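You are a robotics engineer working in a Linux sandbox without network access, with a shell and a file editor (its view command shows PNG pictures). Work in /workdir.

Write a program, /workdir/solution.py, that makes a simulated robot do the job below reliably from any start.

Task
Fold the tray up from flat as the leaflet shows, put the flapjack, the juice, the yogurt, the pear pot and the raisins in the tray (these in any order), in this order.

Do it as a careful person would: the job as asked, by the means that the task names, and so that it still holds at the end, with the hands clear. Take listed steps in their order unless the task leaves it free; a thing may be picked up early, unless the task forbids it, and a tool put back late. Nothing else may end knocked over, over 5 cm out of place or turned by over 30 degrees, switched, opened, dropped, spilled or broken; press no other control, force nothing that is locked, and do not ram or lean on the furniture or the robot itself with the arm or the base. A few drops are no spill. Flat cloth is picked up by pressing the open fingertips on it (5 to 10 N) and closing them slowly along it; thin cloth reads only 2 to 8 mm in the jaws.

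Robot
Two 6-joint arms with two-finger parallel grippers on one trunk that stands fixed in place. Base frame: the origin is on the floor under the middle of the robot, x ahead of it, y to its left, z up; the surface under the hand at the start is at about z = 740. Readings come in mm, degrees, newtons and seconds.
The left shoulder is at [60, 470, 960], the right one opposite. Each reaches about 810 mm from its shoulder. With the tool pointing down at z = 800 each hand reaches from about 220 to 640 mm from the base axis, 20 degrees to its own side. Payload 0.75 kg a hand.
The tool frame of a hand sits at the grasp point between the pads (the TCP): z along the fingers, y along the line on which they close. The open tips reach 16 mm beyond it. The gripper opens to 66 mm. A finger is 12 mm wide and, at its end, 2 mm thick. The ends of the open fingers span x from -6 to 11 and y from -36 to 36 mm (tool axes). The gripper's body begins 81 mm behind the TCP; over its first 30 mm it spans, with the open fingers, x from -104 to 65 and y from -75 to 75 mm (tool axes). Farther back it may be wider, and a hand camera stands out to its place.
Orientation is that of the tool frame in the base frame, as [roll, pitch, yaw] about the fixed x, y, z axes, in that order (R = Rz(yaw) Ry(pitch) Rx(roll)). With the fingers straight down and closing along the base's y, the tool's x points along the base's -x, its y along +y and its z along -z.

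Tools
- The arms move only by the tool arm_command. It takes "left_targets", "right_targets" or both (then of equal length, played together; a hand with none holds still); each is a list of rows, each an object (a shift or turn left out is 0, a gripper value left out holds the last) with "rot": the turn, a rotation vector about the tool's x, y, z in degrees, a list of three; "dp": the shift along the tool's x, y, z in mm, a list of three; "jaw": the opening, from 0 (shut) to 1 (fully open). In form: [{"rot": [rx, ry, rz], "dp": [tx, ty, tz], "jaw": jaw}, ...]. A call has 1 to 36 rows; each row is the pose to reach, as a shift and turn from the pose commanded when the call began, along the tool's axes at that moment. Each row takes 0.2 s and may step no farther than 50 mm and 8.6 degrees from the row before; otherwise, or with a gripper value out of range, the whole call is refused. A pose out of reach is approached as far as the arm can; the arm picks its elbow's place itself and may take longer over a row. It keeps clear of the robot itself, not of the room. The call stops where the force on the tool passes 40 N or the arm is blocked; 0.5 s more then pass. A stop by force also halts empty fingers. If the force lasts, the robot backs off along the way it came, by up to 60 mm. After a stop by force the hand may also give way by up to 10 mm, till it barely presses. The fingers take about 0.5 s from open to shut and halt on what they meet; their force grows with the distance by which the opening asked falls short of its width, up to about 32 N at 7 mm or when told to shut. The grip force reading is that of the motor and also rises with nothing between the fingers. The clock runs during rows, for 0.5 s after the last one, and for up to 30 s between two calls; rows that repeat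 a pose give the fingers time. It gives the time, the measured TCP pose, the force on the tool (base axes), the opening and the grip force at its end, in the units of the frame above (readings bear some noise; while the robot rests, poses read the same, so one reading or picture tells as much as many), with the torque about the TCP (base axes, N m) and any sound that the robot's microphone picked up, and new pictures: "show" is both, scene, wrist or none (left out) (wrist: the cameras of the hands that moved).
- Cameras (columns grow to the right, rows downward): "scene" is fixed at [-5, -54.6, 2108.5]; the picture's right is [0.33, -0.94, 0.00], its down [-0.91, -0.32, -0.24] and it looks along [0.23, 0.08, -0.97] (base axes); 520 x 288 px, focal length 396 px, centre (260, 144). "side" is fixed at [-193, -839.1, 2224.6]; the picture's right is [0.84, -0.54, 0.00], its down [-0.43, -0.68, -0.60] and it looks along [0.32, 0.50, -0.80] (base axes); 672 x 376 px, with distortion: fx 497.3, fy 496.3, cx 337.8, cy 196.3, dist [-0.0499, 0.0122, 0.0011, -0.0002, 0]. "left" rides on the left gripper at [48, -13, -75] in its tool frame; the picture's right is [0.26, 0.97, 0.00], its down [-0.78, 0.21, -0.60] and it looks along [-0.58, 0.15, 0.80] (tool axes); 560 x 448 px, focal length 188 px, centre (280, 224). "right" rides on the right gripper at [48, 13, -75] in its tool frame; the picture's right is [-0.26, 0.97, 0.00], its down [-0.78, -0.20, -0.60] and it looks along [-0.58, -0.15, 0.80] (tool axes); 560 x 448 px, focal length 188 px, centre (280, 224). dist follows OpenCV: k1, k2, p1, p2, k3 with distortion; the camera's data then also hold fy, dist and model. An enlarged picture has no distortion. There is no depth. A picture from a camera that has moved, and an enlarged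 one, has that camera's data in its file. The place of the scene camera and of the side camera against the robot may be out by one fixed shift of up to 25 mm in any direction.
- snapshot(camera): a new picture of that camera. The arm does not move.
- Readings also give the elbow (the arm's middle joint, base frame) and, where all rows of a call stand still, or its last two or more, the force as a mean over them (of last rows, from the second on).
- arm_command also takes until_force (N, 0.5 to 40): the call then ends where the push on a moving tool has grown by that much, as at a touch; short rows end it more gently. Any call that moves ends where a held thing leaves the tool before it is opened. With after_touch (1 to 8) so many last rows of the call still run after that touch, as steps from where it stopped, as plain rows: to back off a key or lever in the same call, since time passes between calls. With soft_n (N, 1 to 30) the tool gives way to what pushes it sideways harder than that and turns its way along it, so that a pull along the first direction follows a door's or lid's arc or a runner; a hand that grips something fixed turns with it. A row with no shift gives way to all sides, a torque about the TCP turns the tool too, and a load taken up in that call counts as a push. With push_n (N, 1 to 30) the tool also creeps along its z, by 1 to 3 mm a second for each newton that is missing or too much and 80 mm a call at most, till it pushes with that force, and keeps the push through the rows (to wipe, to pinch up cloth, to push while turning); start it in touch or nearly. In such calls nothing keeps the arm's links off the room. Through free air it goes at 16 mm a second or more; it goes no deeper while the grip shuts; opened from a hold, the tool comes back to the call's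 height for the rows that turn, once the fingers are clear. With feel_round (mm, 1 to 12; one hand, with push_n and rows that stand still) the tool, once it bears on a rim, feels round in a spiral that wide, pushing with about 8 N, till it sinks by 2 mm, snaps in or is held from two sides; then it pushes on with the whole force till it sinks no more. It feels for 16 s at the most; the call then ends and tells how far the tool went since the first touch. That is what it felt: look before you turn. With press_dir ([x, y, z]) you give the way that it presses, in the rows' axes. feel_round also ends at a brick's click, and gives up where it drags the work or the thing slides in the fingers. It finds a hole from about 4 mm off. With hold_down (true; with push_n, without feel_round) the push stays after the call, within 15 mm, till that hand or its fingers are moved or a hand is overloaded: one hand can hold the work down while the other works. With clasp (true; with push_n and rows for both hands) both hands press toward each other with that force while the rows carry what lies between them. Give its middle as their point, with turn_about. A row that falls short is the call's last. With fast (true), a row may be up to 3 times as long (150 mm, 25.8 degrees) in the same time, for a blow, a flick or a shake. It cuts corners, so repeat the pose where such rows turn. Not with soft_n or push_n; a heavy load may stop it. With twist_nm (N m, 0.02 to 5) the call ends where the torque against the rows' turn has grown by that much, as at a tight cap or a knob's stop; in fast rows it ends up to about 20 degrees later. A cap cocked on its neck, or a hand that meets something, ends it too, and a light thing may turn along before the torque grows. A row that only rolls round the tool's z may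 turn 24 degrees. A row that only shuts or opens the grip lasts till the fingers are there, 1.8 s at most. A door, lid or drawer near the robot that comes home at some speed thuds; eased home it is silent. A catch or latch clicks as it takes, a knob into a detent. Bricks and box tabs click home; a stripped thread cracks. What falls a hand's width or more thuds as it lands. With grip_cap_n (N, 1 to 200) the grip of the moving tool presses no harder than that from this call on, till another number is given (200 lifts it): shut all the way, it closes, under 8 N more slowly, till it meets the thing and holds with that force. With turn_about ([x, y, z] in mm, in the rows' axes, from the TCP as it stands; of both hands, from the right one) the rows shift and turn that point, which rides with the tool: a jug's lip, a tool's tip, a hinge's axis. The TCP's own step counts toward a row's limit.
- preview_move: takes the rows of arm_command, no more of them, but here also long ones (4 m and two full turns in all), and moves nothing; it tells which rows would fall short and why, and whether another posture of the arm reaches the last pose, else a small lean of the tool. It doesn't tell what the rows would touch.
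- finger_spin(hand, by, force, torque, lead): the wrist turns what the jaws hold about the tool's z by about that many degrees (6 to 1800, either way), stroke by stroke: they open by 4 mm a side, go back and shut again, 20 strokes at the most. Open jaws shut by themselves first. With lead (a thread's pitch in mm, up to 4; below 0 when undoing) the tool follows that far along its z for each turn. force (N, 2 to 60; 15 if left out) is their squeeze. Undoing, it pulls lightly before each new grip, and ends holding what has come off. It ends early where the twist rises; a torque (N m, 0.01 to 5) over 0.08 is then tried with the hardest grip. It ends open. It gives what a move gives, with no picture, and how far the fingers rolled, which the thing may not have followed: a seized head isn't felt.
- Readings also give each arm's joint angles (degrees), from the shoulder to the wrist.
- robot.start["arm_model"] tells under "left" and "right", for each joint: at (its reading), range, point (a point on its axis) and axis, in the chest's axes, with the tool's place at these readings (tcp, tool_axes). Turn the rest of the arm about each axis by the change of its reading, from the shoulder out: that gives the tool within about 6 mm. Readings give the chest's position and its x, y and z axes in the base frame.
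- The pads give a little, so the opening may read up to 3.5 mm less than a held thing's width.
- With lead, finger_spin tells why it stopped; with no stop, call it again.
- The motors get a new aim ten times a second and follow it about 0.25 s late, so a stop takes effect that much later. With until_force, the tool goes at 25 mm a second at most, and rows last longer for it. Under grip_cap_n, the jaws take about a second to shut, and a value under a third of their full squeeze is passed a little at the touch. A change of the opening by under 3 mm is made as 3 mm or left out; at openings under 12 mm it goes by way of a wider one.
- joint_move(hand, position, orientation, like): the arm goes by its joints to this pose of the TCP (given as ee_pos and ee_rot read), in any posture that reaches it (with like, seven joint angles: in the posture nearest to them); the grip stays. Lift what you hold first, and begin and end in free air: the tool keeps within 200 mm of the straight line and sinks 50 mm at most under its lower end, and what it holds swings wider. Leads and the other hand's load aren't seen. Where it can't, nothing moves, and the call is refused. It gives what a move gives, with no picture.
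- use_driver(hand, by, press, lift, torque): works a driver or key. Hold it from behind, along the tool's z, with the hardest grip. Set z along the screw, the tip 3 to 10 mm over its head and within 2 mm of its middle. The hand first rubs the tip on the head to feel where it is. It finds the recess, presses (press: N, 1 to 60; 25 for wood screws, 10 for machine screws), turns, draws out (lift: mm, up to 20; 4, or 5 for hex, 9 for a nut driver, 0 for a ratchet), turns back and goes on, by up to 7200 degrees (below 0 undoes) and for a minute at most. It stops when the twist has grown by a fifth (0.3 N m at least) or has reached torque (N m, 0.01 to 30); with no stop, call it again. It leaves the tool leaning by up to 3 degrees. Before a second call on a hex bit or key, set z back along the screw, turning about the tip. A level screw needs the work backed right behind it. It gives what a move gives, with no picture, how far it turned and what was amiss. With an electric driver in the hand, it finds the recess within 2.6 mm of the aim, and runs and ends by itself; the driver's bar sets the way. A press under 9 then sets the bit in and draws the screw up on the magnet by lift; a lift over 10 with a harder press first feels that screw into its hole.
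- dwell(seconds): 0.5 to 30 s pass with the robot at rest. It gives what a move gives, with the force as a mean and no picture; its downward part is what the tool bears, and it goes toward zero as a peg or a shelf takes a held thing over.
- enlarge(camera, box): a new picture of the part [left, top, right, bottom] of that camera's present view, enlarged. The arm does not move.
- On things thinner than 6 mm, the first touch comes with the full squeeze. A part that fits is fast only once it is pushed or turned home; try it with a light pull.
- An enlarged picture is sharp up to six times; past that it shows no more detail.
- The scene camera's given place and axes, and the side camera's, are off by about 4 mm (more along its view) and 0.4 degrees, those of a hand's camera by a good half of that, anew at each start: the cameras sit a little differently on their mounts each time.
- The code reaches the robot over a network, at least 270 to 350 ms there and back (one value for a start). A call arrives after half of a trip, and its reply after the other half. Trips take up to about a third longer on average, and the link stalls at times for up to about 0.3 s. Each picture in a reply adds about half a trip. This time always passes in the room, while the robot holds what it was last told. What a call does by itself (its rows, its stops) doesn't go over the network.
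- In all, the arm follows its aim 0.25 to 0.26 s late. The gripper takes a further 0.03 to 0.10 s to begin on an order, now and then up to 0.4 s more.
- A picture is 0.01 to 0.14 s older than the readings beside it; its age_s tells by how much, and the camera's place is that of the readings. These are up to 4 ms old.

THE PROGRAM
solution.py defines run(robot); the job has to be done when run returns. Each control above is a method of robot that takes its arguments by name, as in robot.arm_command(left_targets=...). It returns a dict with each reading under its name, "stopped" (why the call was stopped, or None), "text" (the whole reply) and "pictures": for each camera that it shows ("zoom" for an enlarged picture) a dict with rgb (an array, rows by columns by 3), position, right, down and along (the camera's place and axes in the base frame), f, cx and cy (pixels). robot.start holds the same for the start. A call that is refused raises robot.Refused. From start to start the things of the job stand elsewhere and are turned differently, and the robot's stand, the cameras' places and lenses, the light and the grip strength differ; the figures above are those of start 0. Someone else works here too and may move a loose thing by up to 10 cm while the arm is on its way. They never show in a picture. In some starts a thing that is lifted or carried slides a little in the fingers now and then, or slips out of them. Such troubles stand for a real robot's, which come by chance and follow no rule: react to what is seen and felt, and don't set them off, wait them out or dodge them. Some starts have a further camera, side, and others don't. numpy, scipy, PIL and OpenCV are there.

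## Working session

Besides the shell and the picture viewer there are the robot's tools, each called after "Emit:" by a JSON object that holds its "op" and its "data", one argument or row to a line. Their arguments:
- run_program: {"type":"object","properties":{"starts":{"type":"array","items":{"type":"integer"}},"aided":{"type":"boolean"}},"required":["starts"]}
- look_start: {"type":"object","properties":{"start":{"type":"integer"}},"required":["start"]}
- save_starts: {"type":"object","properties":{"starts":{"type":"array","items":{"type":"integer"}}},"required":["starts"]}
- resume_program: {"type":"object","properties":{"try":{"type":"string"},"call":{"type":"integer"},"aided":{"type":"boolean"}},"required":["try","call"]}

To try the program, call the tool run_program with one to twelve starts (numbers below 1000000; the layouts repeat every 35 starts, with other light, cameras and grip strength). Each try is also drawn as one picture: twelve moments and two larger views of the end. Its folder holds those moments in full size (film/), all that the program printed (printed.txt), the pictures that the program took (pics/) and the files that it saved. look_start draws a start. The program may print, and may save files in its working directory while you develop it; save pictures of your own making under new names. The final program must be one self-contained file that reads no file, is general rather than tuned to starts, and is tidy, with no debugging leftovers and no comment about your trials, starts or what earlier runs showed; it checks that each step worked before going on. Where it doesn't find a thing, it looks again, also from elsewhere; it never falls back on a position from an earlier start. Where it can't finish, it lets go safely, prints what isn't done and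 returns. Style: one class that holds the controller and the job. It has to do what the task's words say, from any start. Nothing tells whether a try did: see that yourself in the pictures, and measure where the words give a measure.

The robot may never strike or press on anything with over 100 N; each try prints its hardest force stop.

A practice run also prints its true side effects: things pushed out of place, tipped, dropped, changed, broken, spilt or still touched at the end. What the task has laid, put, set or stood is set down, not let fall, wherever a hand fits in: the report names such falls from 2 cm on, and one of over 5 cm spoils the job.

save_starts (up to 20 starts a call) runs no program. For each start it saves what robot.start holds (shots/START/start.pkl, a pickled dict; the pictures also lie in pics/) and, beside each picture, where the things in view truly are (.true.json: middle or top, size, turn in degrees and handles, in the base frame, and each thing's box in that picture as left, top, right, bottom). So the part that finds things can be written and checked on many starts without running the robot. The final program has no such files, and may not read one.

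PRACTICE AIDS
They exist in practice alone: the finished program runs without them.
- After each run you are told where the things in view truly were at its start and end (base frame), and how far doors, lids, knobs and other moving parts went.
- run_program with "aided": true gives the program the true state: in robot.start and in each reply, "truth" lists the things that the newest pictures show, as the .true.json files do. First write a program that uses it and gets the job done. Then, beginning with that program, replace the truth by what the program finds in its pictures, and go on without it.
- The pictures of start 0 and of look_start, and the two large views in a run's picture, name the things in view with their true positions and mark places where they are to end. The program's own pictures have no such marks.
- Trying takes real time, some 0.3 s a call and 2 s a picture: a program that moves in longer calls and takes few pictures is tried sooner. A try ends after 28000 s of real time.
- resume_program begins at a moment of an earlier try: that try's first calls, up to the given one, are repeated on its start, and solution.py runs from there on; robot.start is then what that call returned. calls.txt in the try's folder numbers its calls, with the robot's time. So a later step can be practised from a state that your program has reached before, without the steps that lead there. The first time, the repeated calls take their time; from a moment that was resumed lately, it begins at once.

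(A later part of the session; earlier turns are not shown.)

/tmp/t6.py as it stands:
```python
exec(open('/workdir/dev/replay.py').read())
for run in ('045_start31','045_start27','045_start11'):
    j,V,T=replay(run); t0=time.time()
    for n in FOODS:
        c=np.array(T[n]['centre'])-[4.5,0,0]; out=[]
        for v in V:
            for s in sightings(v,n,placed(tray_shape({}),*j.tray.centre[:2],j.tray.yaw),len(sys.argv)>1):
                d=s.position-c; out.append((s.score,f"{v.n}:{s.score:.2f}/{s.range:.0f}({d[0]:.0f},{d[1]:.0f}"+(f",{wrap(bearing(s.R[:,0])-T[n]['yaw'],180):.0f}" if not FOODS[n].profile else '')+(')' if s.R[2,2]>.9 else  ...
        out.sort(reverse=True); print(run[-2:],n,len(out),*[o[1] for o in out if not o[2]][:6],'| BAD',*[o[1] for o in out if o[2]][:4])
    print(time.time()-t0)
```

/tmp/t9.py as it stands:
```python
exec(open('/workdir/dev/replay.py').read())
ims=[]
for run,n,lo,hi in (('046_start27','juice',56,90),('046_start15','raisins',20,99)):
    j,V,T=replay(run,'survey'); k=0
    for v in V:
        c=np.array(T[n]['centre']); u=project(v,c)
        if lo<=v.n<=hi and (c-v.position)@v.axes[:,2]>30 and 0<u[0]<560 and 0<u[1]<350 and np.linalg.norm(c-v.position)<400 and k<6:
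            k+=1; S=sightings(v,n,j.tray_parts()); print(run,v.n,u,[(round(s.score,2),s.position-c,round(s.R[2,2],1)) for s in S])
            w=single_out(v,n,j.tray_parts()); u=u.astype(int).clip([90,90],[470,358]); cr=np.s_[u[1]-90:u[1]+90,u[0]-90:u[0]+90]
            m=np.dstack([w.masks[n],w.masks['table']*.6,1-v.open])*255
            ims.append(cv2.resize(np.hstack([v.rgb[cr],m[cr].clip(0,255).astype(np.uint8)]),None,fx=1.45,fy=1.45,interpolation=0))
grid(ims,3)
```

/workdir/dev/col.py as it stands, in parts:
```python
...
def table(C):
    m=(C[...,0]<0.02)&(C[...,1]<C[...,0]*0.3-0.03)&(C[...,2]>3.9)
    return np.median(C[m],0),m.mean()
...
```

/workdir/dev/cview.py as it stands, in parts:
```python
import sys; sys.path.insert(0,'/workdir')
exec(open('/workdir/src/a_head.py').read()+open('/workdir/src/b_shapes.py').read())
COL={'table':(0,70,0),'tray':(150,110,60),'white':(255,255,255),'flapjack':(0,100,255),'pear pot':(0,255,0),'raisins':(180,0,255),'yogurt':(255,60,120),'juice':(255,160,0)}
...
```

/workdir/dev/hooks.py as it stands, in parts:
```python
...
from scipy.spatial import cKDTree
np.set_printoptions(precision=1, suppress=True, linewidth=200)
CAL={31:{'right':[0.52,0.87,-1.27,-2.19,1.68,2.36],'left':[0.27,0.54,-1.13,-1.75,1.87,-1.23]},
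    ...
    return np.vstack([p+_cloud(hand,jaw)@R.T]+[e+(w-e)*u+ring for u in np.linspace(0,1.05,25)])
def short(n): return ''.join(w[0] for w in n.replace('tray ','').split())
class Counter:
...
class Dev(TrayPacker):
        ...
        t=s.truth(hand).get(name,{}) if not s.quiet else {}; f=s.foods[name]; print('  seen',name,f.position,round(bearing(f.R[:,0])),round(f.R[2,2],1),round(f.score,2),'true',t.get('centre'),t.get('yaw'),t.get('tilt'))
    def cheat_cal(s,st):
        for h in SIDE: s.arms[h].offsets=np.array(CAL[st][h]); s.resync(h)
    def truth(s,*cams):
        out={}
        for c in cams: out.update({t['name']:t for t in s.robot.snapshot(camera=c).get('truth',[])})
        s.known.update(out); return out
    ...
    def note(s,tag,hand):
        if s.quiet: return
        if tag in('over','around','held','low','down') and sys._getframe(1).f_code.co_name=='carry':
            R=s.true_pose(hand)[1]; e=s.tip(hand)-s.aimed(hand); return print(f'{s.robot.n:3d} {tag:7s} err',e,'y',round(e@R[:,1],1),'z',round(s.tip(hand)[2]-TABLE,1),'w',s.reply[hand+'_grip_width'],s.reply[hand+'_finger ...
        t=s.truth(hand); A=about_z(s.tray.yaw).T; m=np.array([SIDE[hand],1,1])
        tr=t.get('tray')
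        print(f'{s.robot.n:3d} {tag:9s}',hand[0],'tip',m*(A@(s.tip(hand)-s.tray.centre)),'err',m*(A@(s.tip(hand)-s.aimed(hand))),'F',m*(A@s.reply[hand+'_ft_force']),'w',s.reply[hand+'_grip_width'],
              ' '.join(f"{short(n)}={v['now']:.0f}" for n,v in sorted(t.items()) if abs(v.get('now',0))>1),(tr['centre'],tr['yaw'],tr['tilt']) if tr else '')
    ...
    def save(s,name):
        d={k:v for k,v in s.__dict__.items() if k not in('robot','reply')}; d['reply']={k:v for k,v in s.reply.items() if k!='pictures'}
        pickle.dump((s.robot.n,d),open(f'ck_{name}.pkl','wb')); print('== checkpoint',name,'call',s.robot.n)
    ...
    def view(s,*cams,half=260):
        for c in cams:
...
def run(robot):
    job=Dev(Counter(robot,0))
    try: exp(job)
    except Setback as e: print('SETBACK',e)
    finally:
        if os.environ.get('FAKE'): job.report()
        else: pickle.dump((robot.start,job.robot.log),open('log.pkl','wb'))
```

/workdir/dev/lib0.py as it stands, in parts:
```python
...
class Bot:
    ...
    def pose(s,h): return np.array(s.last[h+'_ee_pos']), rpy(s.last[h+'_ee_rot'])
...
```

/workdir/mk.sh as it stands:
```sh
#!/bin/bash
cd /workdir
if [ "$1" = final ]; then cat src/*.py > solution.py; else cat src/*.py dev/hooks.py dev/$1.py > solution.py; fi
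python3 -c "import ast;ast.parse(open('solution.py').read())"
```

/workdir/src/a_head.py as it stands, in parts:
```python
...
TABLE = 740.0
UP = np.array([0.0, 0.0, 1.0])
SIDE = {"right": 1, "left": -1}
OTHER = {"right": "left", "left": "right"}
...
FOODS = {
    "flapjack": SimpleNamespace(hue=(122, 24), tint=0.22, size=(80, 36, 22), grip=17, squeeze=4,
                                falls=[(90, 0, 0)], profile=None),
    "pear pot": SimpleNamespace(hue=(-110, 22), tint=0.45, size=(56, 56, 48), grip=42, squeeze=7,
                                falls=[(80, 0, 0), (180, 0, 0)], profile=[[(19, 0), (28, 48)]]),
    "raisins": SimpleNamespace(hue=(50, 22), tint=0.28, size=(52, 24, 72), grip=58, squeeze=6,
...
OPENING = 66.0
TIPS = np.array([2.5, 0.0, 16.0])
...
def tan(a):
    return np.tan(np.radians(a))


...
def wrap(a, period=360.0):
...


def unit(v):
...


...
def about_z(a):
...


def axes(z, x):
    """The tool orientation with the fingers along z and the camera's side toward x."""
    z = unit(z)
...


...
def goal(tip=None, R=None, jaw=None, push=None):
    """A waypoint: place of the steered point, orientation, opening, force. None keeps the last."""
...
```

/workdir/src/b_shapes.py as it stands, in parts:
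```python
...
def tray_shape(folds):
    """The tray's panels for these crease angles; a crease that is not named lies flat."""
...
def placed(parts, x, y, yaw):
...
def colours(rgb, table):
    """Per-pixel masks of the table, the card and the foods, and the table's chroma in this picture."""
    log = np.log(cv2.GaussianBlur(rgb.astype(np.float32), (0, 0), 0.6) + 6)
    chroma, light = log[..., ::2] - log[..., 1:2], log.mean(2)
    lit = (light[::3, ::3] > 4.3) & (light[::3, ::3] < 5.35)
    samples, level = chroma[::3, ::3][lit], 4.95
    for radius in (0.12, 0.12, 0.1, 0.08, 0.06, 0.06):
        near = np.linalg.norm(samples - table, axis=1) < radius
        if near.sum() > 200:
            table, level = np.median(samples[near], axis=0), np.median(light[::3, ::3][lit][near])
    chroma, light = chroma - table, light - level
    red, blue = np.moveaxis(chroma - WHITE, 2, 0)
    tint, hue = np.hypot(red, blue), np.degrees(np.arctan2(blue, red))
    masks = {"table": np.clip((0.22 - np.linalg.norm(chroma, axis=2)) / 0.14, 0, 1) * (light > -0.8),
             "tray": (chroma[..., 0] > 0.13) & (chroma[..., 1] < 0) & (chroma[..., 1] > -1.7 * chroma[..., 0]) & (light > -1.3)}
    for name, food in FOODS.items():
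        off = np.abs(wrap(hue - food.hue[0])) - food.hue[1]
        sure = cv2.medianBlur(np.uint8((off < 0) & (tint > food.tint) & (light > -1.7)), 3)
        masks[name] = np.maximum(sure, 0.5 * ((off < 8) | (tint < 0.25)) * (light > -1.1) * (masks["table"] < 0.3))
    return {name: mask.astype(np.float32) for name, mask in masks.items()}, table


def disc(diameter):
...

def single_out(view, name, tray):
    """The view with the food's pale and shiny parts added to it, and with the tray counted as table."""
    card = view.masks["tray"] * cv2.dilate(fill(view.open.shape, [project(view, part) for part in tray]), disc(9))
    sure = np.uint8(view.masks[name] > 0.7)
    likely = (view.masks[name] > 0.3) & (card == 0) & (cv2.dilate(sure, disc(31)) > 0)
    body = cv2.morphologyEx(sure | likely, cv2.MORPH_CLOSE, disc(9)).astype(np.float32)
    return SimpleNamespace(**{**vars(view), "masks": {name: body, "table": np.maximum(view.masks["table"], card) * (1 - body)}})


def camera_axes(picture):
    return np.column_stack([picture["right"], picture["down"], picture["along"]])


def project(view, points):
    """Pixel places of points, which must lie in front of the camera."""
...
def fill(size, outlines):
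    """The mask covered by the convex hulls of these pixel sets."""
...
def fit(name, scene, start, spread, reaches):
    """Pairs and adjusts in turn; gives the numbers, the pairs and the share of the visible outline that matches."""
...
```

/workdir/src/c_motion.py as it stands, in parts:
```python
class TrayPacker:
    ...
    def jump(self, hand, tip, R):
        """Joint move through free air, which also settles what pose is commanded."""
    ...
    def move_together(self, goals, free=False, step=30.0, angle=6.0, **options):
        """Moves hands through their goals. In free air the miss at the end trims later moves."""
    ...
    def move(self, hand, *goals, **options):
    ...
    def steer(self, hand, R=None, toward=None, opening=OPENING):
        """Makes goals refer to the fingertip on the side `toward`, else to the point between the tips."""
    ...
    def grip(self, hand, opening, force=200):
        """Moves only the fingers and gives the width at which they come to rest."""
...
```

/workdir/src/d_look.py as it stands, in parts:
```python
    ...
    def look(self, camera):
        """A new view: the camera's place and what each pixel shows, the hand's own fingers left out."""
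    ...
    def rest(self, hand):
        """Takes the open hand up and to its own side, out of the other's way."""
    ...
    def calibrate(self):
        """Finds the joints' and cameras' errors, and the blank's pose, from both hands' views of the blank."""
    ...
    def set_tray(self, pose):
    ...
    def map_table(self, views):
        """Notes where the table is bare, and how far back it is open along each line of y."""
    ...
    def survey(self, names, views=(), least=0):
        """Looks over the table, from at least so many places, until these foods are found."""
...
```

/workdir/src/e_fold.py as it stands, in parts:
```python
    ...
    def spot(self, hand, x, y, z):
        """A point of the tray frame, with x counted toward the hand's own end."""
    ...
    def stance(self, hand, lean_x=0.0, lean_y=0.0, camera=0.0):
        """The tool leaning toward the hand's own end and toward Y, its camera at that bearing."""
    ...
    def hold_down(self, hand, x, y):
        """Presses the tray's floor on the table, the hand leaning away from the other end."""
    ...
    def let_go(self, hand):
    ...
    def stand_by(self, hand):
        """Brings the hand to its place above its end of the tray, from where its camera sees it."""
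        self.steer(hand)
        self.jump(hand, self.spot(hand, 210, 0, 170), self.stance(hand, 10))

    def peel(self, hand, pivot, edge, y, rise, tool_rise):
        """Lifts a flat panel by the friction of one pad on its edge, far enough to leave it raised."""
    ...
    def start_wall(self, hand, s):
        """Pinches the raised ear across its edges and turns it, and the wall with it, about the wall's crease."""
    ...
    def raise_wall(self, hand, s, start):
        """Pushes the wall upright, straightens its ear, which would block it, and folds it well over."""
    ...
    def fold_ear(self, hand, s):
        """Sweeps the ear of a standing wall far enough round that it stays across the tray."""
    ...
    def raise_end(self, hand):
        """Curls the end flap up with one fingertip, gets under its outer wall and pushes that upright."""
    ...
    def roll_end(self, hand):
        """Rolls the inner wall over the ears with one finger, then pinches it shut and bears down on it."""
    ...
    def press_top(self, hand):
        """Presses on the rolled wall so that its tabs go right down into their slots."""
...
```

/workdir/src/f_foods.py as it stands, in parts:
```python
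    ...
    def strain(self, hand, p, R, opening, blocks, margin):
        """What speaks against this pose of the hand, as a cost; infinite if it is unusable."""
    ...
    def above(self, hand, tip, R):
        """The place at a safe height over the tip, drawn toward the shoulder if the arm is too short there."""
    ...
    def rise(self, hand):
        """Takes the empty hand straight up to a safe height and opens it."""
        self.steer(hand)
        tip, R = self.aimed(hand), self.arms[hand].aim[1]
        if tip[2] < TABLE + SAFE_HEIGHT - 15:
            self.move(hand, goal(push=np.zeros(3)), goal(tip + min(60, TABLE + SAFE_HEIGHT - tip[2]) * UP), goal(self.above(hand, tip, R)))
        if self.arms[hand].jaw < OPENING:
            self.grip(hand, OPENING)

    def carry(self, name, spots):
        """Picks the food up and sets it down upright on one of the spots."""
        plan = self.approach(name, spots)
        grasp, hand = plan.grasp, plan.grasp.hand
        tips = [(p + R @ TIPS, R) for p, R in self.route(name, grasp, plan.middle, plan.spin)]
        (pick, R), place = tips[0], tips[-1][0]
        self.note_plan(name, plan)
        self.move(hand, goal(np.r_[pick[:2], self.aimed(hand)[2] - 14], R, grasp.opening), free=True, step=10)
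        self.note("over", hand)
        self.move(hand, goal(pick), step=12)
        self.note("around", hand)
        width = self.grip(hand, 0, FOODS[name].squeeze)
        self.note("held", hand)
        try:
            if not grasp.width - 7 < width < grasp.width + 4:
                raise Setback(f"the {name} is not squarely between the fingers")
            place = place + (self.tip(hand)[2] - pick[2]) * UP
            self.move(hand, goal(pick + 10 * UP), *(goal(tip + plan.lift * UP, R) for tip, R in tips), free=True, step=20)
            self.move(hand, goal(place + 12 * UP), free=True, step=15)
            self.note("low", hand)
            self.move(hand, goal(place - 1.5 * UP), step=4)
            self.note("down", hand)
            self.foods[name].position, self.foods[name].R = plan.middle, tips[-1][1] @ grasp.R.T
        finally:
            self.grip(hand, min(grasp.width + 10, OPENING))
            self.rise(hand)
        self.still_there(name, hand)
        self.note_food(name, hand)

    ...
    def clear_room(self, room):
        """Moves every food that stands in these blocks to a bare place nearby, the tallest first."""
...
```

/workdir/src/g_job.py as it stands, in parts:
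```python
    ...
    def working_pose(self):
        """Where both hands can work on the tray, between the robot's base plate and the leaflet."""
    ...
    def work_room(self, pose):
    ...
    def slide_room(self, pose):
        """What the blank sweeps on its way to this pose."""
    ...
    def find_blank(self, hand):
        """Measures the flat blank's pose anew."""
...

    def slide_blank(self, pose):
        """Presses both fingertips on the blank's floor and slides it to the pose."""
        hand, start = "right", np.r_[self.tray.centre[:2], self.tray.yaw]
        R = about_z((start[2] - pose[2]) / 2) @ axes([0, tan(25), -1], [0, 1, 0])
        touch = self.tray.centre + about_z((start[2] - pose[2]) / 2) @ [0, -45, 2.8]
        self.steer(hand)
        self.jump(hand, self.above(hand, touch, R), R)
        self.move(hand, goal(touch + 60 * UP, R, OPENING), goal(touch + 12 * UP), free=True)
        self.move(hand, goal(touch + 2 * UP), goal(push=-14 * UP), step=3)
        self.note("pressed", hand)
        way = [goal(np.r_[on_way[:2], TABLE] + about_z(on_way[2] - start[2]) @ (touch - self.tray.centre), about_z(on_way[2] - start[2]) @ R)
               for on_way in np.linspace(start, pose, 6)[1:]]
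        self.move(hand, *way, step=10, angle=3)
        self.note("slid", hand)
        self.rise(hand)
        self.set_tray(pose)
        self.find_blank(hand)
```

View /workdir/v/m.png

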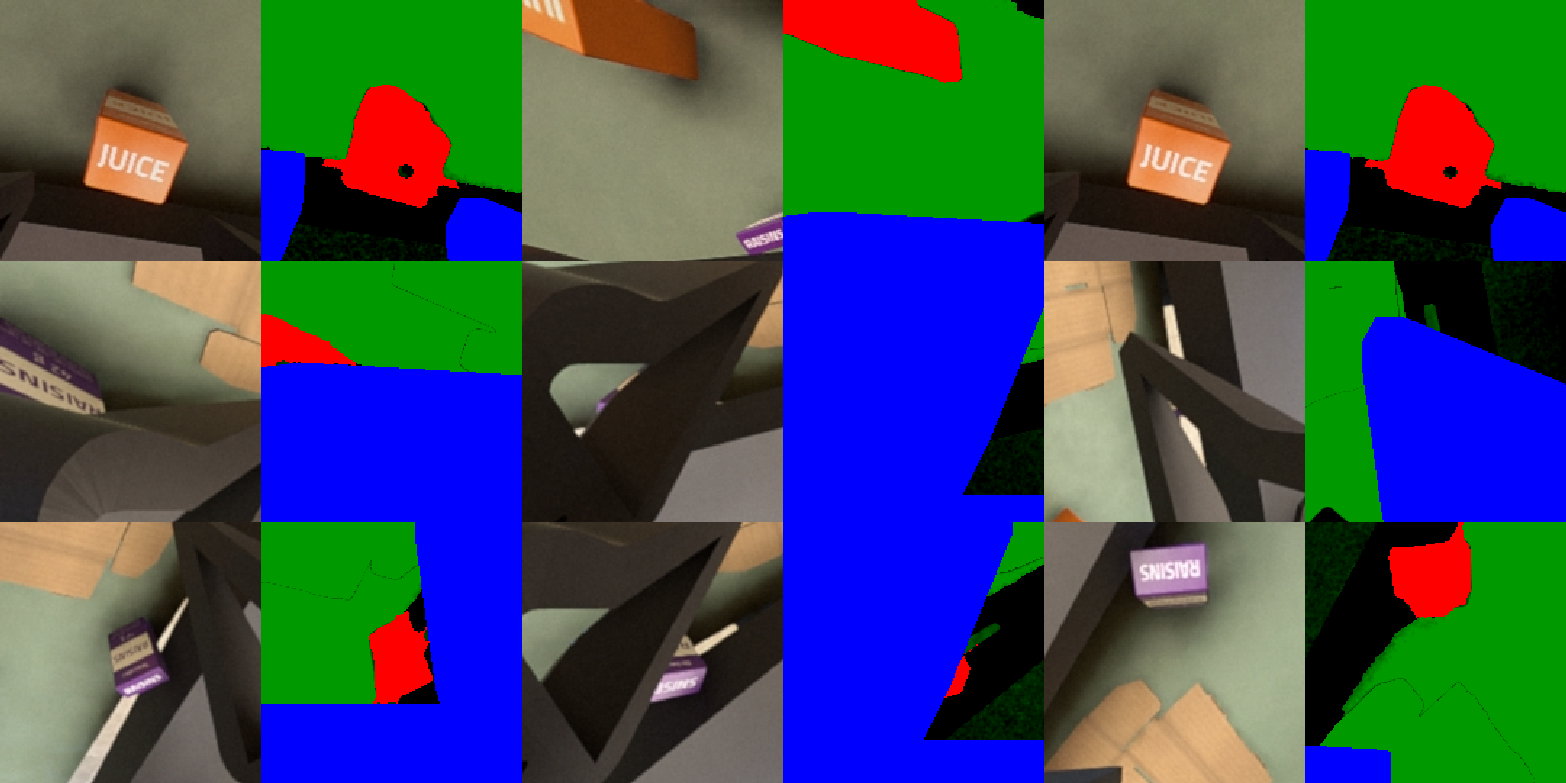

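```bash
cd /workdir && python3 - <<'EOF'
p='src/b_shapes.py'; s=open(p).read()
s=s.replace('''0.5 * ((off < 8) | (tint < 0.25)) * (light > -1.1) * (masks["table"] < 0.3))''','''0.5 * ((off < 8) | (tint < 0.25)) * (light > -0.7) * (masks["table"] < 0.3))''')
a=s.index('def single_out'); b=s.index('def camera_axes')
s=s[:a]+'''def single_out(view, name, tray):
    """The view with the food's pale and shiny parts added to it, and with all but other foods counted as table."""
    card = view.masks["tray"] * cv2.dilate(fill(view.open.shape, [project(view, part) for part in tray]), disc(9))
    sure = np.uint8(view.masks[name] > 0.7)
    likely = (view.masks[name] > 0.3) & (card == 0) & (cv2.dilate(sure, disc(31)) > 0)
    body = cv2.morphologyEx(sure | likely, cv2.MORPH_CLOSE, disc(9)).astype(np.float32)
    others = cv2.dilate(np.uint8(np.max([view.masks[other] for other in FOODS if other != name], 0) > 0.7), disc(5))
    ground = np.max([view.masks["table"], card, 0.7 * view.open * (1 - others)], 0)
    return SimpleNamespace(**{**vars(view), "masks": {name: body, "table": ground * (1 - body)}})


'''+s[b:]
open(p,'w').write(s)
p='src/g_job.py'; s=open(p).read()
a=s.index('    def slide_blank')
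s=s[:a]+'''    def slide_blank(self, pose):
        """Presses a fingertip of each hand on the blank and slides it to the pose."""
        poses, ways = np.linspace(np.r_[self.tray.centre[:2], self.tray.yaw], pose, 6), {}
        for hand, s in SIDE.items():
            for along, lean in ((65, 25), (95, 35), (140, 35), (200, 35)):
                R = axes([0, s * tan(lean), -1], [0, s, 0])
                way = [np.r_[on_way[:2], TABLE] + about_z(on_way[2]) @ [s * along, 0, 5] for on_way in poses]
                if max(self.strain(hand, tip - R @ TIPS, R, 0, [], 0) for tip in way) < 8:
                    break
            self.steer(hand)
            self.jump(hand, self.above(hand, way[0] - 60 * R[:, 2], R), R)
            self.move(hand, goal(way[0] - 60 * R[:, 2], R, 4), goal(way[0] + 10 * UP), free=True)
            ways[hand] = way
        self.move_together({hand: [goal(way[0]), goal(push=-10 * UP)] for hand, way in ways.items()}, step=3)
        self.move_together({hand: [goal(tip, push=4 * unit(way[-1] - way[0]) - 10 * UP) for tip in way[1:]]
                            for hand, way in ways.items()}, step=10)
        self.note("slid", "right")
        self.move_together({hand: [goal(push=-10 * UP), goal(push=np.zeros(3)), goal(way[-1] + 40 * UP)] for hand, way in ways.items()})
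        self.set_tray(pose)
        self.rest("left")
        self.rise("right")
        self.find_blank("right")
'''
open(p,'w').write(s)
p='src/a_head.py'; s=open(p).read()
open(p,'w').write(s)
p='dev/hooks.py'; s=open(p).read()
s=s.replace("np.set_printoptions(precision=1, suppress=True, linewidth=200)","""np.set_printoptions(precision=1, suppress=True, linewidth=200, legacy='1.25')
_print=print
def print(*a):
    if os.environ.get('FAKE'): return _print(*a)
    with open('dbg.txt','a') as f: _print(*a,file=f)""")
s=s.replace("    except Setback as e: print('SETBACK',e)","    except Setback as e: print('SETBACK',e); _print('SETBACK',e)")
open(p,'w').write(s)
EOF
python3 -c "import numpy;print(numpy.__version__)"; sed -i 's/linewidth=200)/linewidth=200, legacy="1.25")/' dev/replay.py; python3 /tmp/t9.py; sed -i 's/,len(sys.argv)>1//' /tmp/t6.py;  python3 /tmp/t6.py | cut -c1-230
```

```text
2.3.5
046_start27 57 [288.4 142.6] [(0.87, array([-4.2,  0.1,  0.5]), 1.0), (0.32, array([ -7.7, -10.6, -33. ]), 0.0), (0.42, array([-36.8,  12.1, -28. ]), 0.0)]
046_start27 75 [60.8 19.7] [(0.73, array([-4.8, -0.5,  0.5]), 1.0), (0.43, array([ -2.9, -26.6, -33. ]), 0.0), (0.57, array([  0.8, -29.6, -28. ]), 0.0)]
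046_start27 77 [287.2 142.8] [(0.87, array([-4.3,  0.2,  0.5]), 1.0), (0.34, array([ -7. ,  -9.2, -33. ]), 0.0), (0.4, array([-36.5,  13. , -28. ]), 0.0)]
046_start15 24 [ 24.1 166.5] []
046_start15 26 [131.9 267.3] []
046_start15 34 [376.1 241.4] []
046_start15 36 [310.  303.5] [(0.77, array([-5. ,  3.1,  0. ]), 1.0), (0.47, array([-12.1,  23.2, -24. ]), 0.0), (0.52, array([ -9.9,  15.4, -10. ]), 0.0)]
046_start15 38 [158.3 278.6] []
046_start15 58 [258.3  44.9] [(0.84, array([-3.6,  2.4,  0. ]), 1.0), (0.43, array([ -6.4,  -5.6, -24. ]), 0.0), (0.64, array([-13. ,  -4.4, -10. ]), 0.0)]
31 flapjack 20 43:0.96/385(2,-1,-0) 47:0.95/239(2,-1,-1) 49:0.95/229(2,1,-1) 54:0.94/452(2,-1,-0) 59:0.90/300(2,0,-0) 41:0.89/541(2,-1,-0) | BAD 54:0.91/452(-4,2,-0)L 15:0.76/776(-5,4,-1)L 11:0.73/942(-6,5,-1)L 43:0.73/385(-4,3,0)
31 pear pot 35 11:0.97/631(1,-1) 49:0.96/487(-0,1) 41:0.96/440(1,-1) 15:0.96/490(1,-1) 52:0.95/234(2,-0) 54:0.94/233(2,-1) | BAD 17:0.91/728(-2,-3)L 11:0.89/631(0,-2)L 49:0.86/487(-1,2)L 15:0.86/490(1,-3)L
31 raisins 24 69:0.96/241(1,0,1) 71:0.94/238(1,1,0) 63:0.89/347(1,1,1) 74:0.87/314(1,0,1) 5:0.81/969(0,-0,2) 76:0.80/274(1,0,1) | BAD 71:0.71/238(6,-1,1)L 69:0.71/241(-5,2,0)L 5:0.67/969(-0,23,8)L 63:0.65/347(9,2,0)L
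31 yogurt 17 57:0.98/237(2,-1) 41:0.97/559(1,-2) 59:0.97/232(2,0) 43:0.96/356(2,-1) 11:0.95/964(1,-2) 54:0.81/331(3,-2) | BAD 41:0.83/559(-1,-25)L 54:0.68/331(16,-20)L 11:0.64/964(5,-19)L 47:0.57/267(-3,-3)L
31 juice 20 74:0.97/238(1,0,1) 65:0.97/323(2,-0,0) 63:0.97/388(0,-1,0) 76:0.95/238(1,-0,0) 69:0.82/285(0,-1,0) 71:0.73/238(0,-1,-0) | BAD 63:0.74/388(3,13,-88)L 63:0.62/388(14,24,2)L 69:0.51/285(37,10,57)L 71:0.47/238(6,28,-90)L
3.5314574241638184
27 flapjack 16 47:0.94/239(-1,-0,-1) 49:0.94/233(-1,-1,-1) 45:0.94/368(-1,-1,-1) 54:0.93/368(-2,-1,-1) 41:0.93/812(-4,-0,-1) 57:0.86/438(-2,-1,-1) | BAD 41:0.69/812(-4,8,16)L 57:0.65/438(-4,-5,-0)L 43:0.60/502(-8,0,-0)L 45:0.56/36
27 pear pot 33 59:0.97/298(-1,-2) 41:0.97/554(-2,-0) 49:0.97/377(1,-3) 52:0.96/233(-0,-2) 54:0.95/232(-1,-0) 13:0.95/268(0,0) | BAD 41:0.82/554(-2,-2)L 49:0.79/377(0,-1)L 15:0.78/1067(-4,3)L 43:0.70/366(-4,-9)L
27 raisins 18 63:0.97/355(-0,0,1) 9:0.91/1496(-0,2,-1) 69:0.91/242(-1,1,-0) 76:0.89/406(-2,-0,1) 71:0.74/242(-1,0,-0) 5:0.69/1314(1,-2,1) | BAD 76:0.82/406(19,12,0)L 63:0.76/355(-5,10,-0)L 69:0.73/242(6,-6,0)L 9:0.72/1496(-10,36,-
27 yogurt 16 57:0.97/237(-1,-0) 43:0.95/405(-2,0) 59:0.95/239(-1,-1) 54:0.93/269(-1,1) 41:0.87/591(-3,0) 49:0.80/458(0,-1) | BAD 41:0.76/591(-13,-22)L 54:0.66/269(-4,-1)L 43:0.61/405(-23,-14)L 49:0.58/458(-14,20)L
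27 juice 9 76:0.98/233(-0,0,-0) 74:0.90/238(-1,1,0) | BAD 71:0.65/408(-1,11,-86) 76:0.49/233(12,29,-89)L 71:0.46/408(-39,-9,27)L 74:0.45/238(-4,5,-89)L
2.8511643409729004
11 flapjack 24 41:0.95/416(-1,1,-0) 43:0.95/369(0,1,0) 49:0.94/240(-0,1,0) 47:0.94/241(-0,1,-0) 13:0.94/805(-1,-2,-1) 28:0.93/938(-1,-3,0) | BAD 28:0.73/938(-14,13,8)L 59:0.73/339(-0,-5,-0)L 52:0.65/454(5,-8,-1)L 13:0.63/805(-11,8
11 pear pot 21 41:0.96/657(-3,-0) 13:0.96/1323(-1,-5) 52:0.95/233(0,0) 54:0.95/233(1,1) 57:0.94/450(-1,-1) 45:0.94/354(1,1) | BAD 13:0.87/1323(-2,-4)L 41:0.87/657(-2,-2)L 57:0.84/450(0,-3)L 43:0.75/413(-2,-8)L
11 raisins 28 63:0.95/345(5,-2,-0) 69:0.95/248(4,-2,0) 71:0.95/247(4,-1,-0) 74:0.85/305(5,-2,-1) 76:0.77/260(5,-2,-0) 32:0.76/452(2,-3,0) | BAD 74:0.76/305(3,-2,-0)L 5:0.76/596(0,20,-3)L 76:0.73/260(-7,-4,-0)L 63:0.70/345(11,-0,-0
11 yogurt 23 59:0.98/240(0,0) 57:0.97/238(0,0) 13:0.97/747(-2,-1) 41:0.95/454(-2,2) 26:0.95/781(-2,-1) 15:0.89/565(-2,-1) | BAD 13:0.75/747(7,-27)L 24:0.71/686(-5,-24)L 15:0.68/565(9,-27)L 41:0.67/454(-13,-22)L
11 juice 33 63:0.96/332(5,-3,0) 76:0.94/244(4,-3,-0) 74:0.90/242(4,-2,0) 69:0.89/289(4,-2,1) 71:0.74/231(4,-1,0) 65:0.73/378(6,-1,1) | BAD 11:0.71/1097(-2,21,-79)L 11:0.70/1097(-2,17,11)L 32:0.58/490(22,21,65)L 11:0.58/1097(-2,-41
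4.752140522003174
```

```bash
cd /workdir && python3 - <<'EOF'
p='src/e_fold.py'; s=open(p).read()
s=s.replace("self.jump(hand, self.spot(hand, 210, 0, 170), self.stance(hand, 10))","""if self.arms[hand].jaw < OPENING:
            self.grip(hand, OPENING)
        self.jump(hand, self.spot(hand, 235, 0, 225), self.stance(hand, 30, 0, -90))""")
open(p,'w').write(s)
p='src/a_head.py'; s=open(p).read()
open(p,'w').write(s)
p='src/f_foods.py'; s=open(p).read()
s=s.replace("if not grasp.width - 7 < width","if not grasp.width - 10 < width")
open(p,'w').write(s)
p='dev/hooks.py'; s=open(p).read()
s=s.replace("    def cheat_cal(","""    def true_folds(s):
        return true_folds(s.known)
    def cheat_inspect(s,hand,tag=''):
        s.stand_by(hand); v=s.look(hand); s.known.update({t['name']:t for t in s.robot.log[-1][3].get('truth',[])}); s.truth('scene'); F=s.true_folds(); sh=tray_shape(F)
        x,_,q=fit('tray',lambda x:[(v,placed(sh,*x))],np.r_[s.tray.centre[:2],s.tray.yaw],np.array([10,10,3]),(14,8,4,3)); s.set_tray(x); s.tray.folds=F
        t=s.known['tray']; print('INSPECT',tag,hand,s.robot.n-1,x,round(q,2),t['centre'],t['yaw'],[round(F[k]) for k in sorted(F,key=str)],'t',s.reply['t'])
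    def cheat_cal(""")
s=s.replace("def short(n)","""def true_folds(T):
    flip=abs(wrap(T['tray']['yaw']+90))>90; F={}
    g=lambda n:T.get('tray '+n,{}).get('now',0)
    for s in(1,-1):
        w='back' if (s==1)!=flip else 'front'; F['wall',s]=g(w+' wall')
        for h in SIDE:
            e=OTHER[h] if flip else h; F['ear',h,s]=g(f'{e} {w} ear'); F['outer',h]=g(e+' outer wall'); F['top',h]=g(e+' wall top'); F['inner',h]=g(e+' inner wall')
    return F
def short(n)""")
s=s.replace("        t=s.truth(hand); A=about_z","        t=s.truth(hand); s.robot.log.pop(); A=about_z")
open(p,'w').write(s)
EOF
cat > dev/g3.py <<'EOF'
def prep(j):
    for h in SIDE: j.rest(h)
    views=j.survey(FOODS,j.calibrate(),4); j.map_table(views); pose=j.working_pose()
    print('tray',j.tray,j.truth('scene').get('tray'),'pose',pose,'views',len(views),'t',j.reply['t']); j.save('survey')
    j.clear_room(j.work_room(pose)+j.slide_room(pose)); j.save('clear')
    for k in range(3):
        j.slide_blank(pose); t=j.truth('right').get('tray',{}); print('slid',j.tray.centre,j.tray.yaw,t.get('centre'),t.get('yaw'),'t',j.reply['t'])
        if np.all(np.abs(np.r_[j.tray.centre[:2],j.tray.yaw]-pose)<[6,12,3]): break
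    j.rest('right'); j.save('slid')
def exp(j):
    prep(j); h='right'; I=j.cheat_inspect
    for s in (1,-1):
        j.hold_down('left',5,-20*s); I(h,'start')
        j.peel(h,110,182.5,97*s,45,30); I(h,'peeled'); j.start_wall(h,s); I(h,'started'); j.raise_wall(h,s,20); I(h,'raised')
        if s==1: j.let_go('left')
    for s in (1,-1): j.fold_ear(h,s); I(h,'ear')
    j.let_go('left'); j.save('walls'); j.hold_down('right',30,0); h='left'; I(h)
    for s in (1,-1): j.fold_ear(h,s); I(h,'ear')
    for h in('left','right'):
        if h=='right': j.let_go('right'); j.save('leftend'); j.hold_down('left',30,0); I(h)
        j.peel(h,169.7,224.5,0,65,18); I(h,'peeled'); j.raise_end(h); I(h,'raised'); j.roll_end(h); I(h,'rolled'); j.press_top(h); I(h,'pressed')
    j.let_go('left'); j.save('folded')
EOF
./mk.sh g3
```

```text
(no output)
```

Emit:
{"op": "run_program", "data": {
  "starts": [27,15,23],
  "aided": true
}}

```text
start 27: the program ran to its end; ended at 286 s after 169 calls; force stops 0; side effects: togo is still touched; picture: runs/047_start27/film.png
truly, at the start (base frame, mm): tray middle [409.0, -243.0, 741.0], turned -57.0 degrees; flapjack middle [380.0, -602.0, 751.0], turned 102.0 degrees; tray inside top [413.0, -241.0, 743.0], turned -57.0 degrees; juice middle [230.0, 170.0, 792.0], turned -96.0 degrees; yogurt middle [260.0, -460.0, 783.0], turned -173.0 degrees; pear pot middle [370.0, -457.0, 764.0], turned 58.0 degrees; raisins middle [356.0, 271.0, 776.0], turned 121.0 degrees; tray left inner wall middle [301.0, -75.0, 741.0], turned to 0.0 degrees (shut 90.0, open 0.0); tray left wall top middle [317.0, -100.0, 741.0], turned to 0.0 degrees (shut 90.0, open 0.0); tray left outer wall middle [333.0, -125.0, 741.0],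 turned to 0.0 degrees (shut 90.0, open 0.0); tray left back ear middle [416.0, -66.0, 741.0], turned to 0.0 degrees (shut 90.0, open 0.0); tray left front ear middle [245.0, -177.0, 741.0], turned to 0.0 degrees (shut 90.0, open 0.0); tray front wall middle [323.0, -299.0, 741.0], turned to 0.0 degrees (shut 90.0, open 0.0); tray right front ear middle [402.0, -419.0, 741.0], turned to 0.0 degrees (shut 90.0, open 0.0); tray back wall middle [496.0, -187.0, 741.0], turned to 0.0 degrees (shut 90.0, open 0.0); tray right outer wall middle [485.0, -360.0, 741.0], turned to 0.0 degrees (shut 90.0, open 0.0)
truly, at the end (base frame, mm): tray middle [405.0, -41.0, 741.0], turned -81.0 degrees; flapjack middle [380.0, -602.0, 751.0], turned 102.0 degrees; tray inside top [409.0, -40.0, 743.0], turned -81.0 degrees; juice middle [285.0, 379.0, 792.0], turned -81.0 degrees; yogurt middle [260.0, -460.0, 783.0], turned -173.0 degrees; pear pot middle [506.0, -517.0, 764.0], turned 58.0 degrees; raisins middle [405.0, 381.0, 776.0], turned 121.0 degrees; tray right back ear middle [527.0, -169.0, 742.0], turned to 0.1 degrees (shut 90.0, open 0.0); tray front wall middle [303.0, -56.0, 742.0], turned to 0.0 degrees (shut 90.0, open 0.0); tray right outer wall middle [426.0, -179.0, 742.0], turned to 0.0 degrees (shut 90.0, open 0.0); tray right wall top middle [430.0, -209.0, 742.0], turned to 0.1 degrees (shut 90.0, open 0.0); tray right inner wall middle [434.0, -238.0, 742.0], turned to 0.0 degrees (shut 90.0, open 0.0); tray back wall middle [507.0, -26.0, 742.0], turned to 0.0 degrees (shut 90.0, open 0.0); tray left outer wall middle [384.0, 97.0, 742.0], turned to 0.3 degrees (shut 90.0, open 0.0); tray left front ear middle [283.0, 87.0, 742.0], turned to 0.0 degrees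 (shut 90.0, open 0.0); tray left wall top middle [380.0, 127.0, 742.0], turned to -0.0 degrees (shut 90.0, open 0.0)
truly, parts that move: tray left inner wall turns from 90 (shut) to 0 (open) degrees: 0 at the start, 0 to 0 on the way, 0 at the end; tray left wall top turns from 90 (shut) to 0 (open) degrees: 0 at the start, 0 to 0.1 on the way, -0 at the end; tray left outer wall turns from 90 (shut) to 0 (open) degrees: 0 at the start, 0 to 0.4 on the way, 0.3 at the end; tray left back ear turns from 90 (shut) to 0 (open) degrees: 0 at the start, 0 to 0 on the way, 0 at the end; tray left front ear turns from 90 (shut) to 0 (open) degrees: 0 at the start, 0 to 0 on the way, 0 at the end; tray front wall turns from 90 (shut) to 0 (open) degrees: 0 at the start, 0 to 0 on the way, 0 at the end; tray right front ear turns from 90 (shut) to 0 (open) degrees: 0 at the start, 0 to 0 on the way, 0 at the end; tray back wall turns from 90 (shut) to 0 (open) degrees: 0 at the start, 0 to 0.1 on the way, 0 at the end
SETBACK a move ended early: stopped in row 6 (right hand): the held thing left the tool; the commanded pose is now the measured one

start 15: the program ran to its end; ended at 96 s after 64 calls; force stops 0; side effects: none; picture: runs/047_start15/film.png
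truly, at the start (base frame, mm): tray middle [326.0, -91.0, 741.0], turned -94.0 degrees; flapjack middle [516.0, -149.0, 751.0], turned -21.0 degrees; tray inside top [330.0, -92.0, 743.0], turned -94.0 degrees; juice middle [393.0, 282.0, 792.0], turned -75.0 degrees; yogurt middle [266.0, -418.0, 783.0], turned -125.0 degrees; pear pot middle [388.0, -432.0, 764.0], turned -44.0 degrees; raisins middle [208.0, 176.0, 776.0], turned -131.0 degrees; tray left wall top middle [337.0, 78.0, 741.0], turned to 0.0 degrees (shut 90.0, open 0.0); tray left outer wall middle [335.0, 48.0, 741.0], turned to 0.0 degrees (shut 90.0, open 0.0); tray left inner wall middle [338.0, 107.0, 741.0], turned to 0.0 degrees (shut 90.0, open 0.0); tray left back ear middle [436.0, 46.0, 741.0], turned to 0.0 degrees (shut 90.0, open 0.0); tray left front ear middle [233.0, 59.0, 741.0], turned to 0.0 degrees (shut 90.0, open 0.0); tray back wall middle [429.0, -98.0, 741.0], turned to 0.0 degrees (shut 90.0, open 0.0); tray front wall middle [223.0, -85.0, 741.0], turned to 0.0 degrees (shut 90.0, open 0.0); tray right back ear middle [418.0, -242.0, 741.0], turned to 0.0 degrees (shut 90.0, open 0.0); tray right inner wall middle [313.0, -290.0, 741.0], turned to 0.0 degrees (shut 90.0, open 0.0)
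truly, at the end (base frame, mm): tray middle [326.0, -91.0, 741.0], turned -94.0 degrees; flapjack middle [516.0, -149.0, 751.0], turned -21.0 degrees; tray inside top [330.0, -92.0, 743.0], turned -94.0 degrees; juice middle [384.0, 378.0, 792.0], turned -75.0 degrees; yogurt middle [266.0, -418.0, 783.0], turned -125.0 degrees; pear pot middle [388.0, -432.0, 764.0], turned -44.0 degrees; raisins middle [208.0, 176.0, 776.0], turned -131.0 degrees; tray right inner wall middle [313.0, -290.0, 741.0], turned to 0.0 degrees (shut 90.0, open 0.0); tray right wall top middle [315.0, -261.0, 741.0], turned to 0.0 degrees (shut 90.0, open 0.0); tray left inner wall middle [338.0, 107.0, 741.0], turned to 0.0 degrees (shut 90.0, open 0.0); tray right outer wall middle [317.0, -231.0, 741.0], turned to 0.0 degrees (shut 90.0, open 0.0); tray right back ear middle [418.0, -242.0, 741.0], turned to 0.0 degrees (shut 90.0, open 0.0); tray left wall top middle [337.0, 78.0, 741.0], turned to 0.0 degrees (shut 90.0, open 0.0); tray right front ear middle [215.0, -229.0, 741.0], turned to 0.0 degrees (shut 90.0, open 0.0); tray left outer wall middle [335.0, 48.0, 741.0], turned to 0.0 degrees (shut 90.0, open 0.0); tray left back ear middle [436.0, 46.0, 741.0], turned to 0.0 degrees (shut 90.0, open 0.0)
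truly, parts that move: tray left wall top turns from 90 (shut) to 0 (open) degrees: 0 at the start, 0 to 0 on the way, 0 at the end; tray left outer wall turns from 90 (shut) to 0 (open) degrees: 0 at the start, 0 to 0 on the way, 0 at the end; tray left inner wall turns from 90 (shut) to 0 (open) degrees: 0 at the start, 0 to 0 on the way, 0 at the end; tray left back ear turns from 90 (shut) to 0 (open) degrees: 0 at the start, 0 to 0 on the way, 0 at the end; tray left front ear turns from 90 (shut) to 0 (open) degrees: 0 at the start, 0 to 0 on the way, 0 at the end; tray back wall turns from 90 (shut) to 0 (open) degrees: 0 at the start, 0 to 0 on the way, 0 at the end; tray front wall turns from 90 (shut) to 0 (open) degrees: 0 at the start, 0 to 0 on the way, 0 at the end; tray right back ear turns from 90 (shut) to 0 (open) degrees: 0 at the start, 0 to 0 on the way, 0 at the end
SETBACK there is no safe way to move the raisins

start 23: the program ran to its end; ended at 187 s after 118 calls; force stops 1, the hardest at 40 N; side effects: togo is still touched; picture: runs/047_start23/film.png
truly, at the start (base frame, mm): tray middle [402.0, -79.0, 741.0], turned 139.0 degrees; flapjack middle [542.0, -415.0, 751.0], turned 174.0 degrees; tray inside top [399.0, -82.0, 743.0], turned 139.0 degrees; juice middle [473.0, 291.0, 792.0], turned -93.0 degrees; yogurt middle [330.0, -370.0, 783.0], turned -162.0 degrees; pear pot middle [334.0, -514.0, 764.0], turned -144.0 degrees; raisins middle [327.0, 307.0, 776.0], turned 113.0 degrees; tray right outer wall middle [296.0, 12.0, 741.0], turned to 0.0 degrees (shut 90.0, open 0.0); tray right front ear middle [360.0, 92.0, 741.0], turned to 0.0 degrees (shut 90.0, open 0.0); tray right wall top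 middle [274.0, 32.0, 741.0], turned to 0.0 degrees (shut 90.0, open 0.0); tray right inner wall middle [251.0, 51.0, 741.0], turned to 0.0 degrees (shut 90.0, open 0.0); tray front wall middle [470.0, -1.0, 741.0], turned to 0.0 degrees (shut 90.0, open 0.0); tray left back ear middle [445.0, -251.0, 741.0], turned to 0.0 degrees (shut 90.0, open 0.0); tray right back ear middle [226.0, -62.0, 741.0], turned to 0.0 degrees (shut 90.0, open 0.0); tray back wall middle [335.0, -158.0, 741.0], turned to 0.0 degrees (shut 90.0, open 0.0); tray left outer wall middle [508.0, -171.0, 741.0], turned to 0.0 degrees (shut 90.0, open 0.0)
truly, at the end (base frame, mm): tray middle [403.0, -53.0, 741.0], turned 121.0 degrees; flapjack middle [542.0, -415.0, 751.0], turned 174.0 degrees; tray inside top [399.0, -55.0, 743.0], turned 121.0 degrees; juice middle [484.0, 377.0, 792.0], turned -94.0 degrees; yogurt middle [264.0, -363.0, 783.0], turned -163.0 degrees; pear pot middle [334.0, -514.0, 764.0], turned -144.0 degrees; raisins middle [283.0, 259.0, 776.0], turned 112.0 degrees; tray right outer wall middle [329.0, 66.0, 742.0], turned to 0.1 degrees (shut 90.0, open 0.0); tray left outer wall middle [476.0, -172.0, 742.0], turned to 0.2 degrees (shut 90.0, open 0.0); tray right wall top middle [314.0, 92.0, 742.0], turned to 0.0 degrees (shut 90.0, open 0.0); tray left wall top middle [491.0, -198.0, 742.0], turned to 0.0 degrees (shut 90.0, open 0.0); tray right front ear middle [414.0, 123.0, 742.0], turned to 0.0 degrees (shut 90.0, open 0.0); tray left back ear middle [391.0, -229.0, 742.0], turned to 0.1 degrees (shut 90.0, open 0.0); tray front wall middle [490.0, 1.0, 742.0], turned to 0.0 degrees (shut 90.0, open 0.0); tray back wall middle [315.0, -107.0, 742.0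], turned to 0.1 degrees (shut 90.0, open 0.0); tray right inner wall middle [298.0, 117.0, 742.0], turned to -0.0 degrees (shut 90.0, open 0.0)
truly, parts that move: tray right outer wall turns from 90 (shut) to 0 (open) degrees: 0 at the start, 0 to 0.2 on the way, 0.1 at the end; tray right front ear turns from 90 (shut) to 0 (open) degrees: 0 at the start, 0 to 0 on the way, 0 at the end; tray right wall top turns from 90 (shut) to 0 (open) degrees: 0 at the start, 0 to 0 on the way, 0 at the end; tray right inner wall turns from 90 (shut) to 0 (open) degrees: 0 at the start, 0 to 0 on the way, -0 at the end; tray front wall turns from 90 (shut) to 0 (open) degrees: 0 at the start, 0 to 0 on the way, 0 at the end; tray left back ear turns from 90 (shut) to 0 (open) degrees: 0 at the start, 0 to 0.1 on the way, 0.1 at the end; tray right back ear turns from 90 (shut) to 0 (open) degrees: 0 at the start, 0 to 0 on the way, 0 at the end; tray back wall turns from 90 (shut) to 0 (open) degrees: 0 at the start, 0 to 0.1 on the way, 0.1 at the end
SETBACK a move ended early: stopped in row 2 (left hand): the force on the tool passed its limit at 40 N (the readings are from after the stop); the commanded pose is now the measured one
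```

```bash
cd /workdir; for s in 27 15 23; do echo "=== $s"; grep -E "PLAN|slid|INSPECT|SETBACK|!!" runs/047_start$s/dbg.txt | cut -c1-200; done
```

```text
=== 27
PLAN juice left w 48 lean 0 gcost 17 cost 27 from [225.6 170.6 792.5] to [280.  380.  792.5] spin 15 lift 25 t 87.4
PLAN raisins left w 24 lean 0 gcost 6 cost 11 from [351.3 270.7 776. ] to [400. 380. 776.] spin 0 lift 25 t 115.9
PLAN pear pot right w 56 lean 0 gcost 0 cost 6 from [ 364.1 -458.5  764. ] to [ 500. -520.  764.] spin 0 lift 25 t 142.3
107 slid      r tip [-118.5   68.2    5.1] err [-2.2  1.2  0.1] F [ 2.  -1.1 11.3] w 3.9  ([408.0, -76.0, 741.0], -79.0, 0)
slid [404.1 -77.4 740. ] -79.04568725040376 [409.0, -76.0, 741.0] -79.0 t 191.0
123 slid      r tip [37.  -9.5  5.3] err [6.2 2.7 0.3] F [ 8.2  0.3 15.6] w 3.9  ([404.0, -49.0, 741.0], -83.0, 0)
slid [399.7 -48.8 740. ] -83.14352216114582 [404.0, -48.0, 741.0] -83.0 t 219.4
139 slid      r tip [ 63.  -14.2   5.6] err [ 2.4 -5.2  0.6] F [-1.3  8.3  6.2] w 4.9  ([403.0, -47.0, 741.0], -83.0, 0)
slid [399.1 -48.1 740. ] -83.73186304077603 [404.0, -47.0, 741.0] -83.0 t 247.4
== checkpoint slid call 149
INSPECT start right 154 [397.8 -45.3 -83.8] 0.66 [402.0, -44.0, 741.0] -84.0 [0, 0, 0, 0, 0, 0, 0, 0, 0, 0, 0, 0] t 259.6
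INSPECT peeled right 164 [397.7 -44.3 -83.6] 0.68 [402.0, -43.0, 741.0] -83.0 [0, 0, 0, 1, 0, 0, 0, 0, 0, 0, 0, 0] t 274.6
   !! 169 stopped in row 6 (right hand): the held thing left the tool; the commanded pose is now the measured one
SETBACK a move ended early: stopped in row 6 (right hand): the held thing left the tool; the commanded pose is now the measured one
=== 15
PLAN juice left w 38 lean 0 gcost 6 cost 10 from [389.4 285.1 792.5] to [380.  380.  792.5] spin 0 lift 25 t 76.8
SETBACK there is no safe way to move the raisins
=== 23
PLAN juice left w 38 lean 0 gcost 6 cost 10 from [470.5 292.5 792.5] to [480.  380.  792.5] spin 0 lift 25 t 77.7
PLAN yogurt right w 42 lean 0 gcost 3 cost 10 from [ 327.6 -366.7  783. ] to [ 260. -360.  783.] spin 0 lift 25 t 103.2
PLAN raisins left w 24 lean 0 gcost 5 cost 8 from [324.6 308.5 776. ] to [280. 260. 776.] spin 0 lift 25 t 129.6
103 slid      r tip [ 17.  -31.5   4. ] err [-2.8 -4.9 -1. ] F [3.7 7.  5. ] w 4.4  ([402.0, -53.0, 741.0], 122.0, 0)
slid [402.9 -50.5 740. ] -57.863945206029484 [404.0, -53.0, 741.0] 122.0 t 174.6
   !! 118 stopped in row 2 (left hand): the force on the tool passed its limit at 40 N (the readings are from after the stop); the commanded pose is now the measured one
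SETBACK a move ended early: stopped in row 2 (left hand): the force on the tool passed its limit at 40 N (the readings are from after the stop); the commanded pose is now the measured one
```

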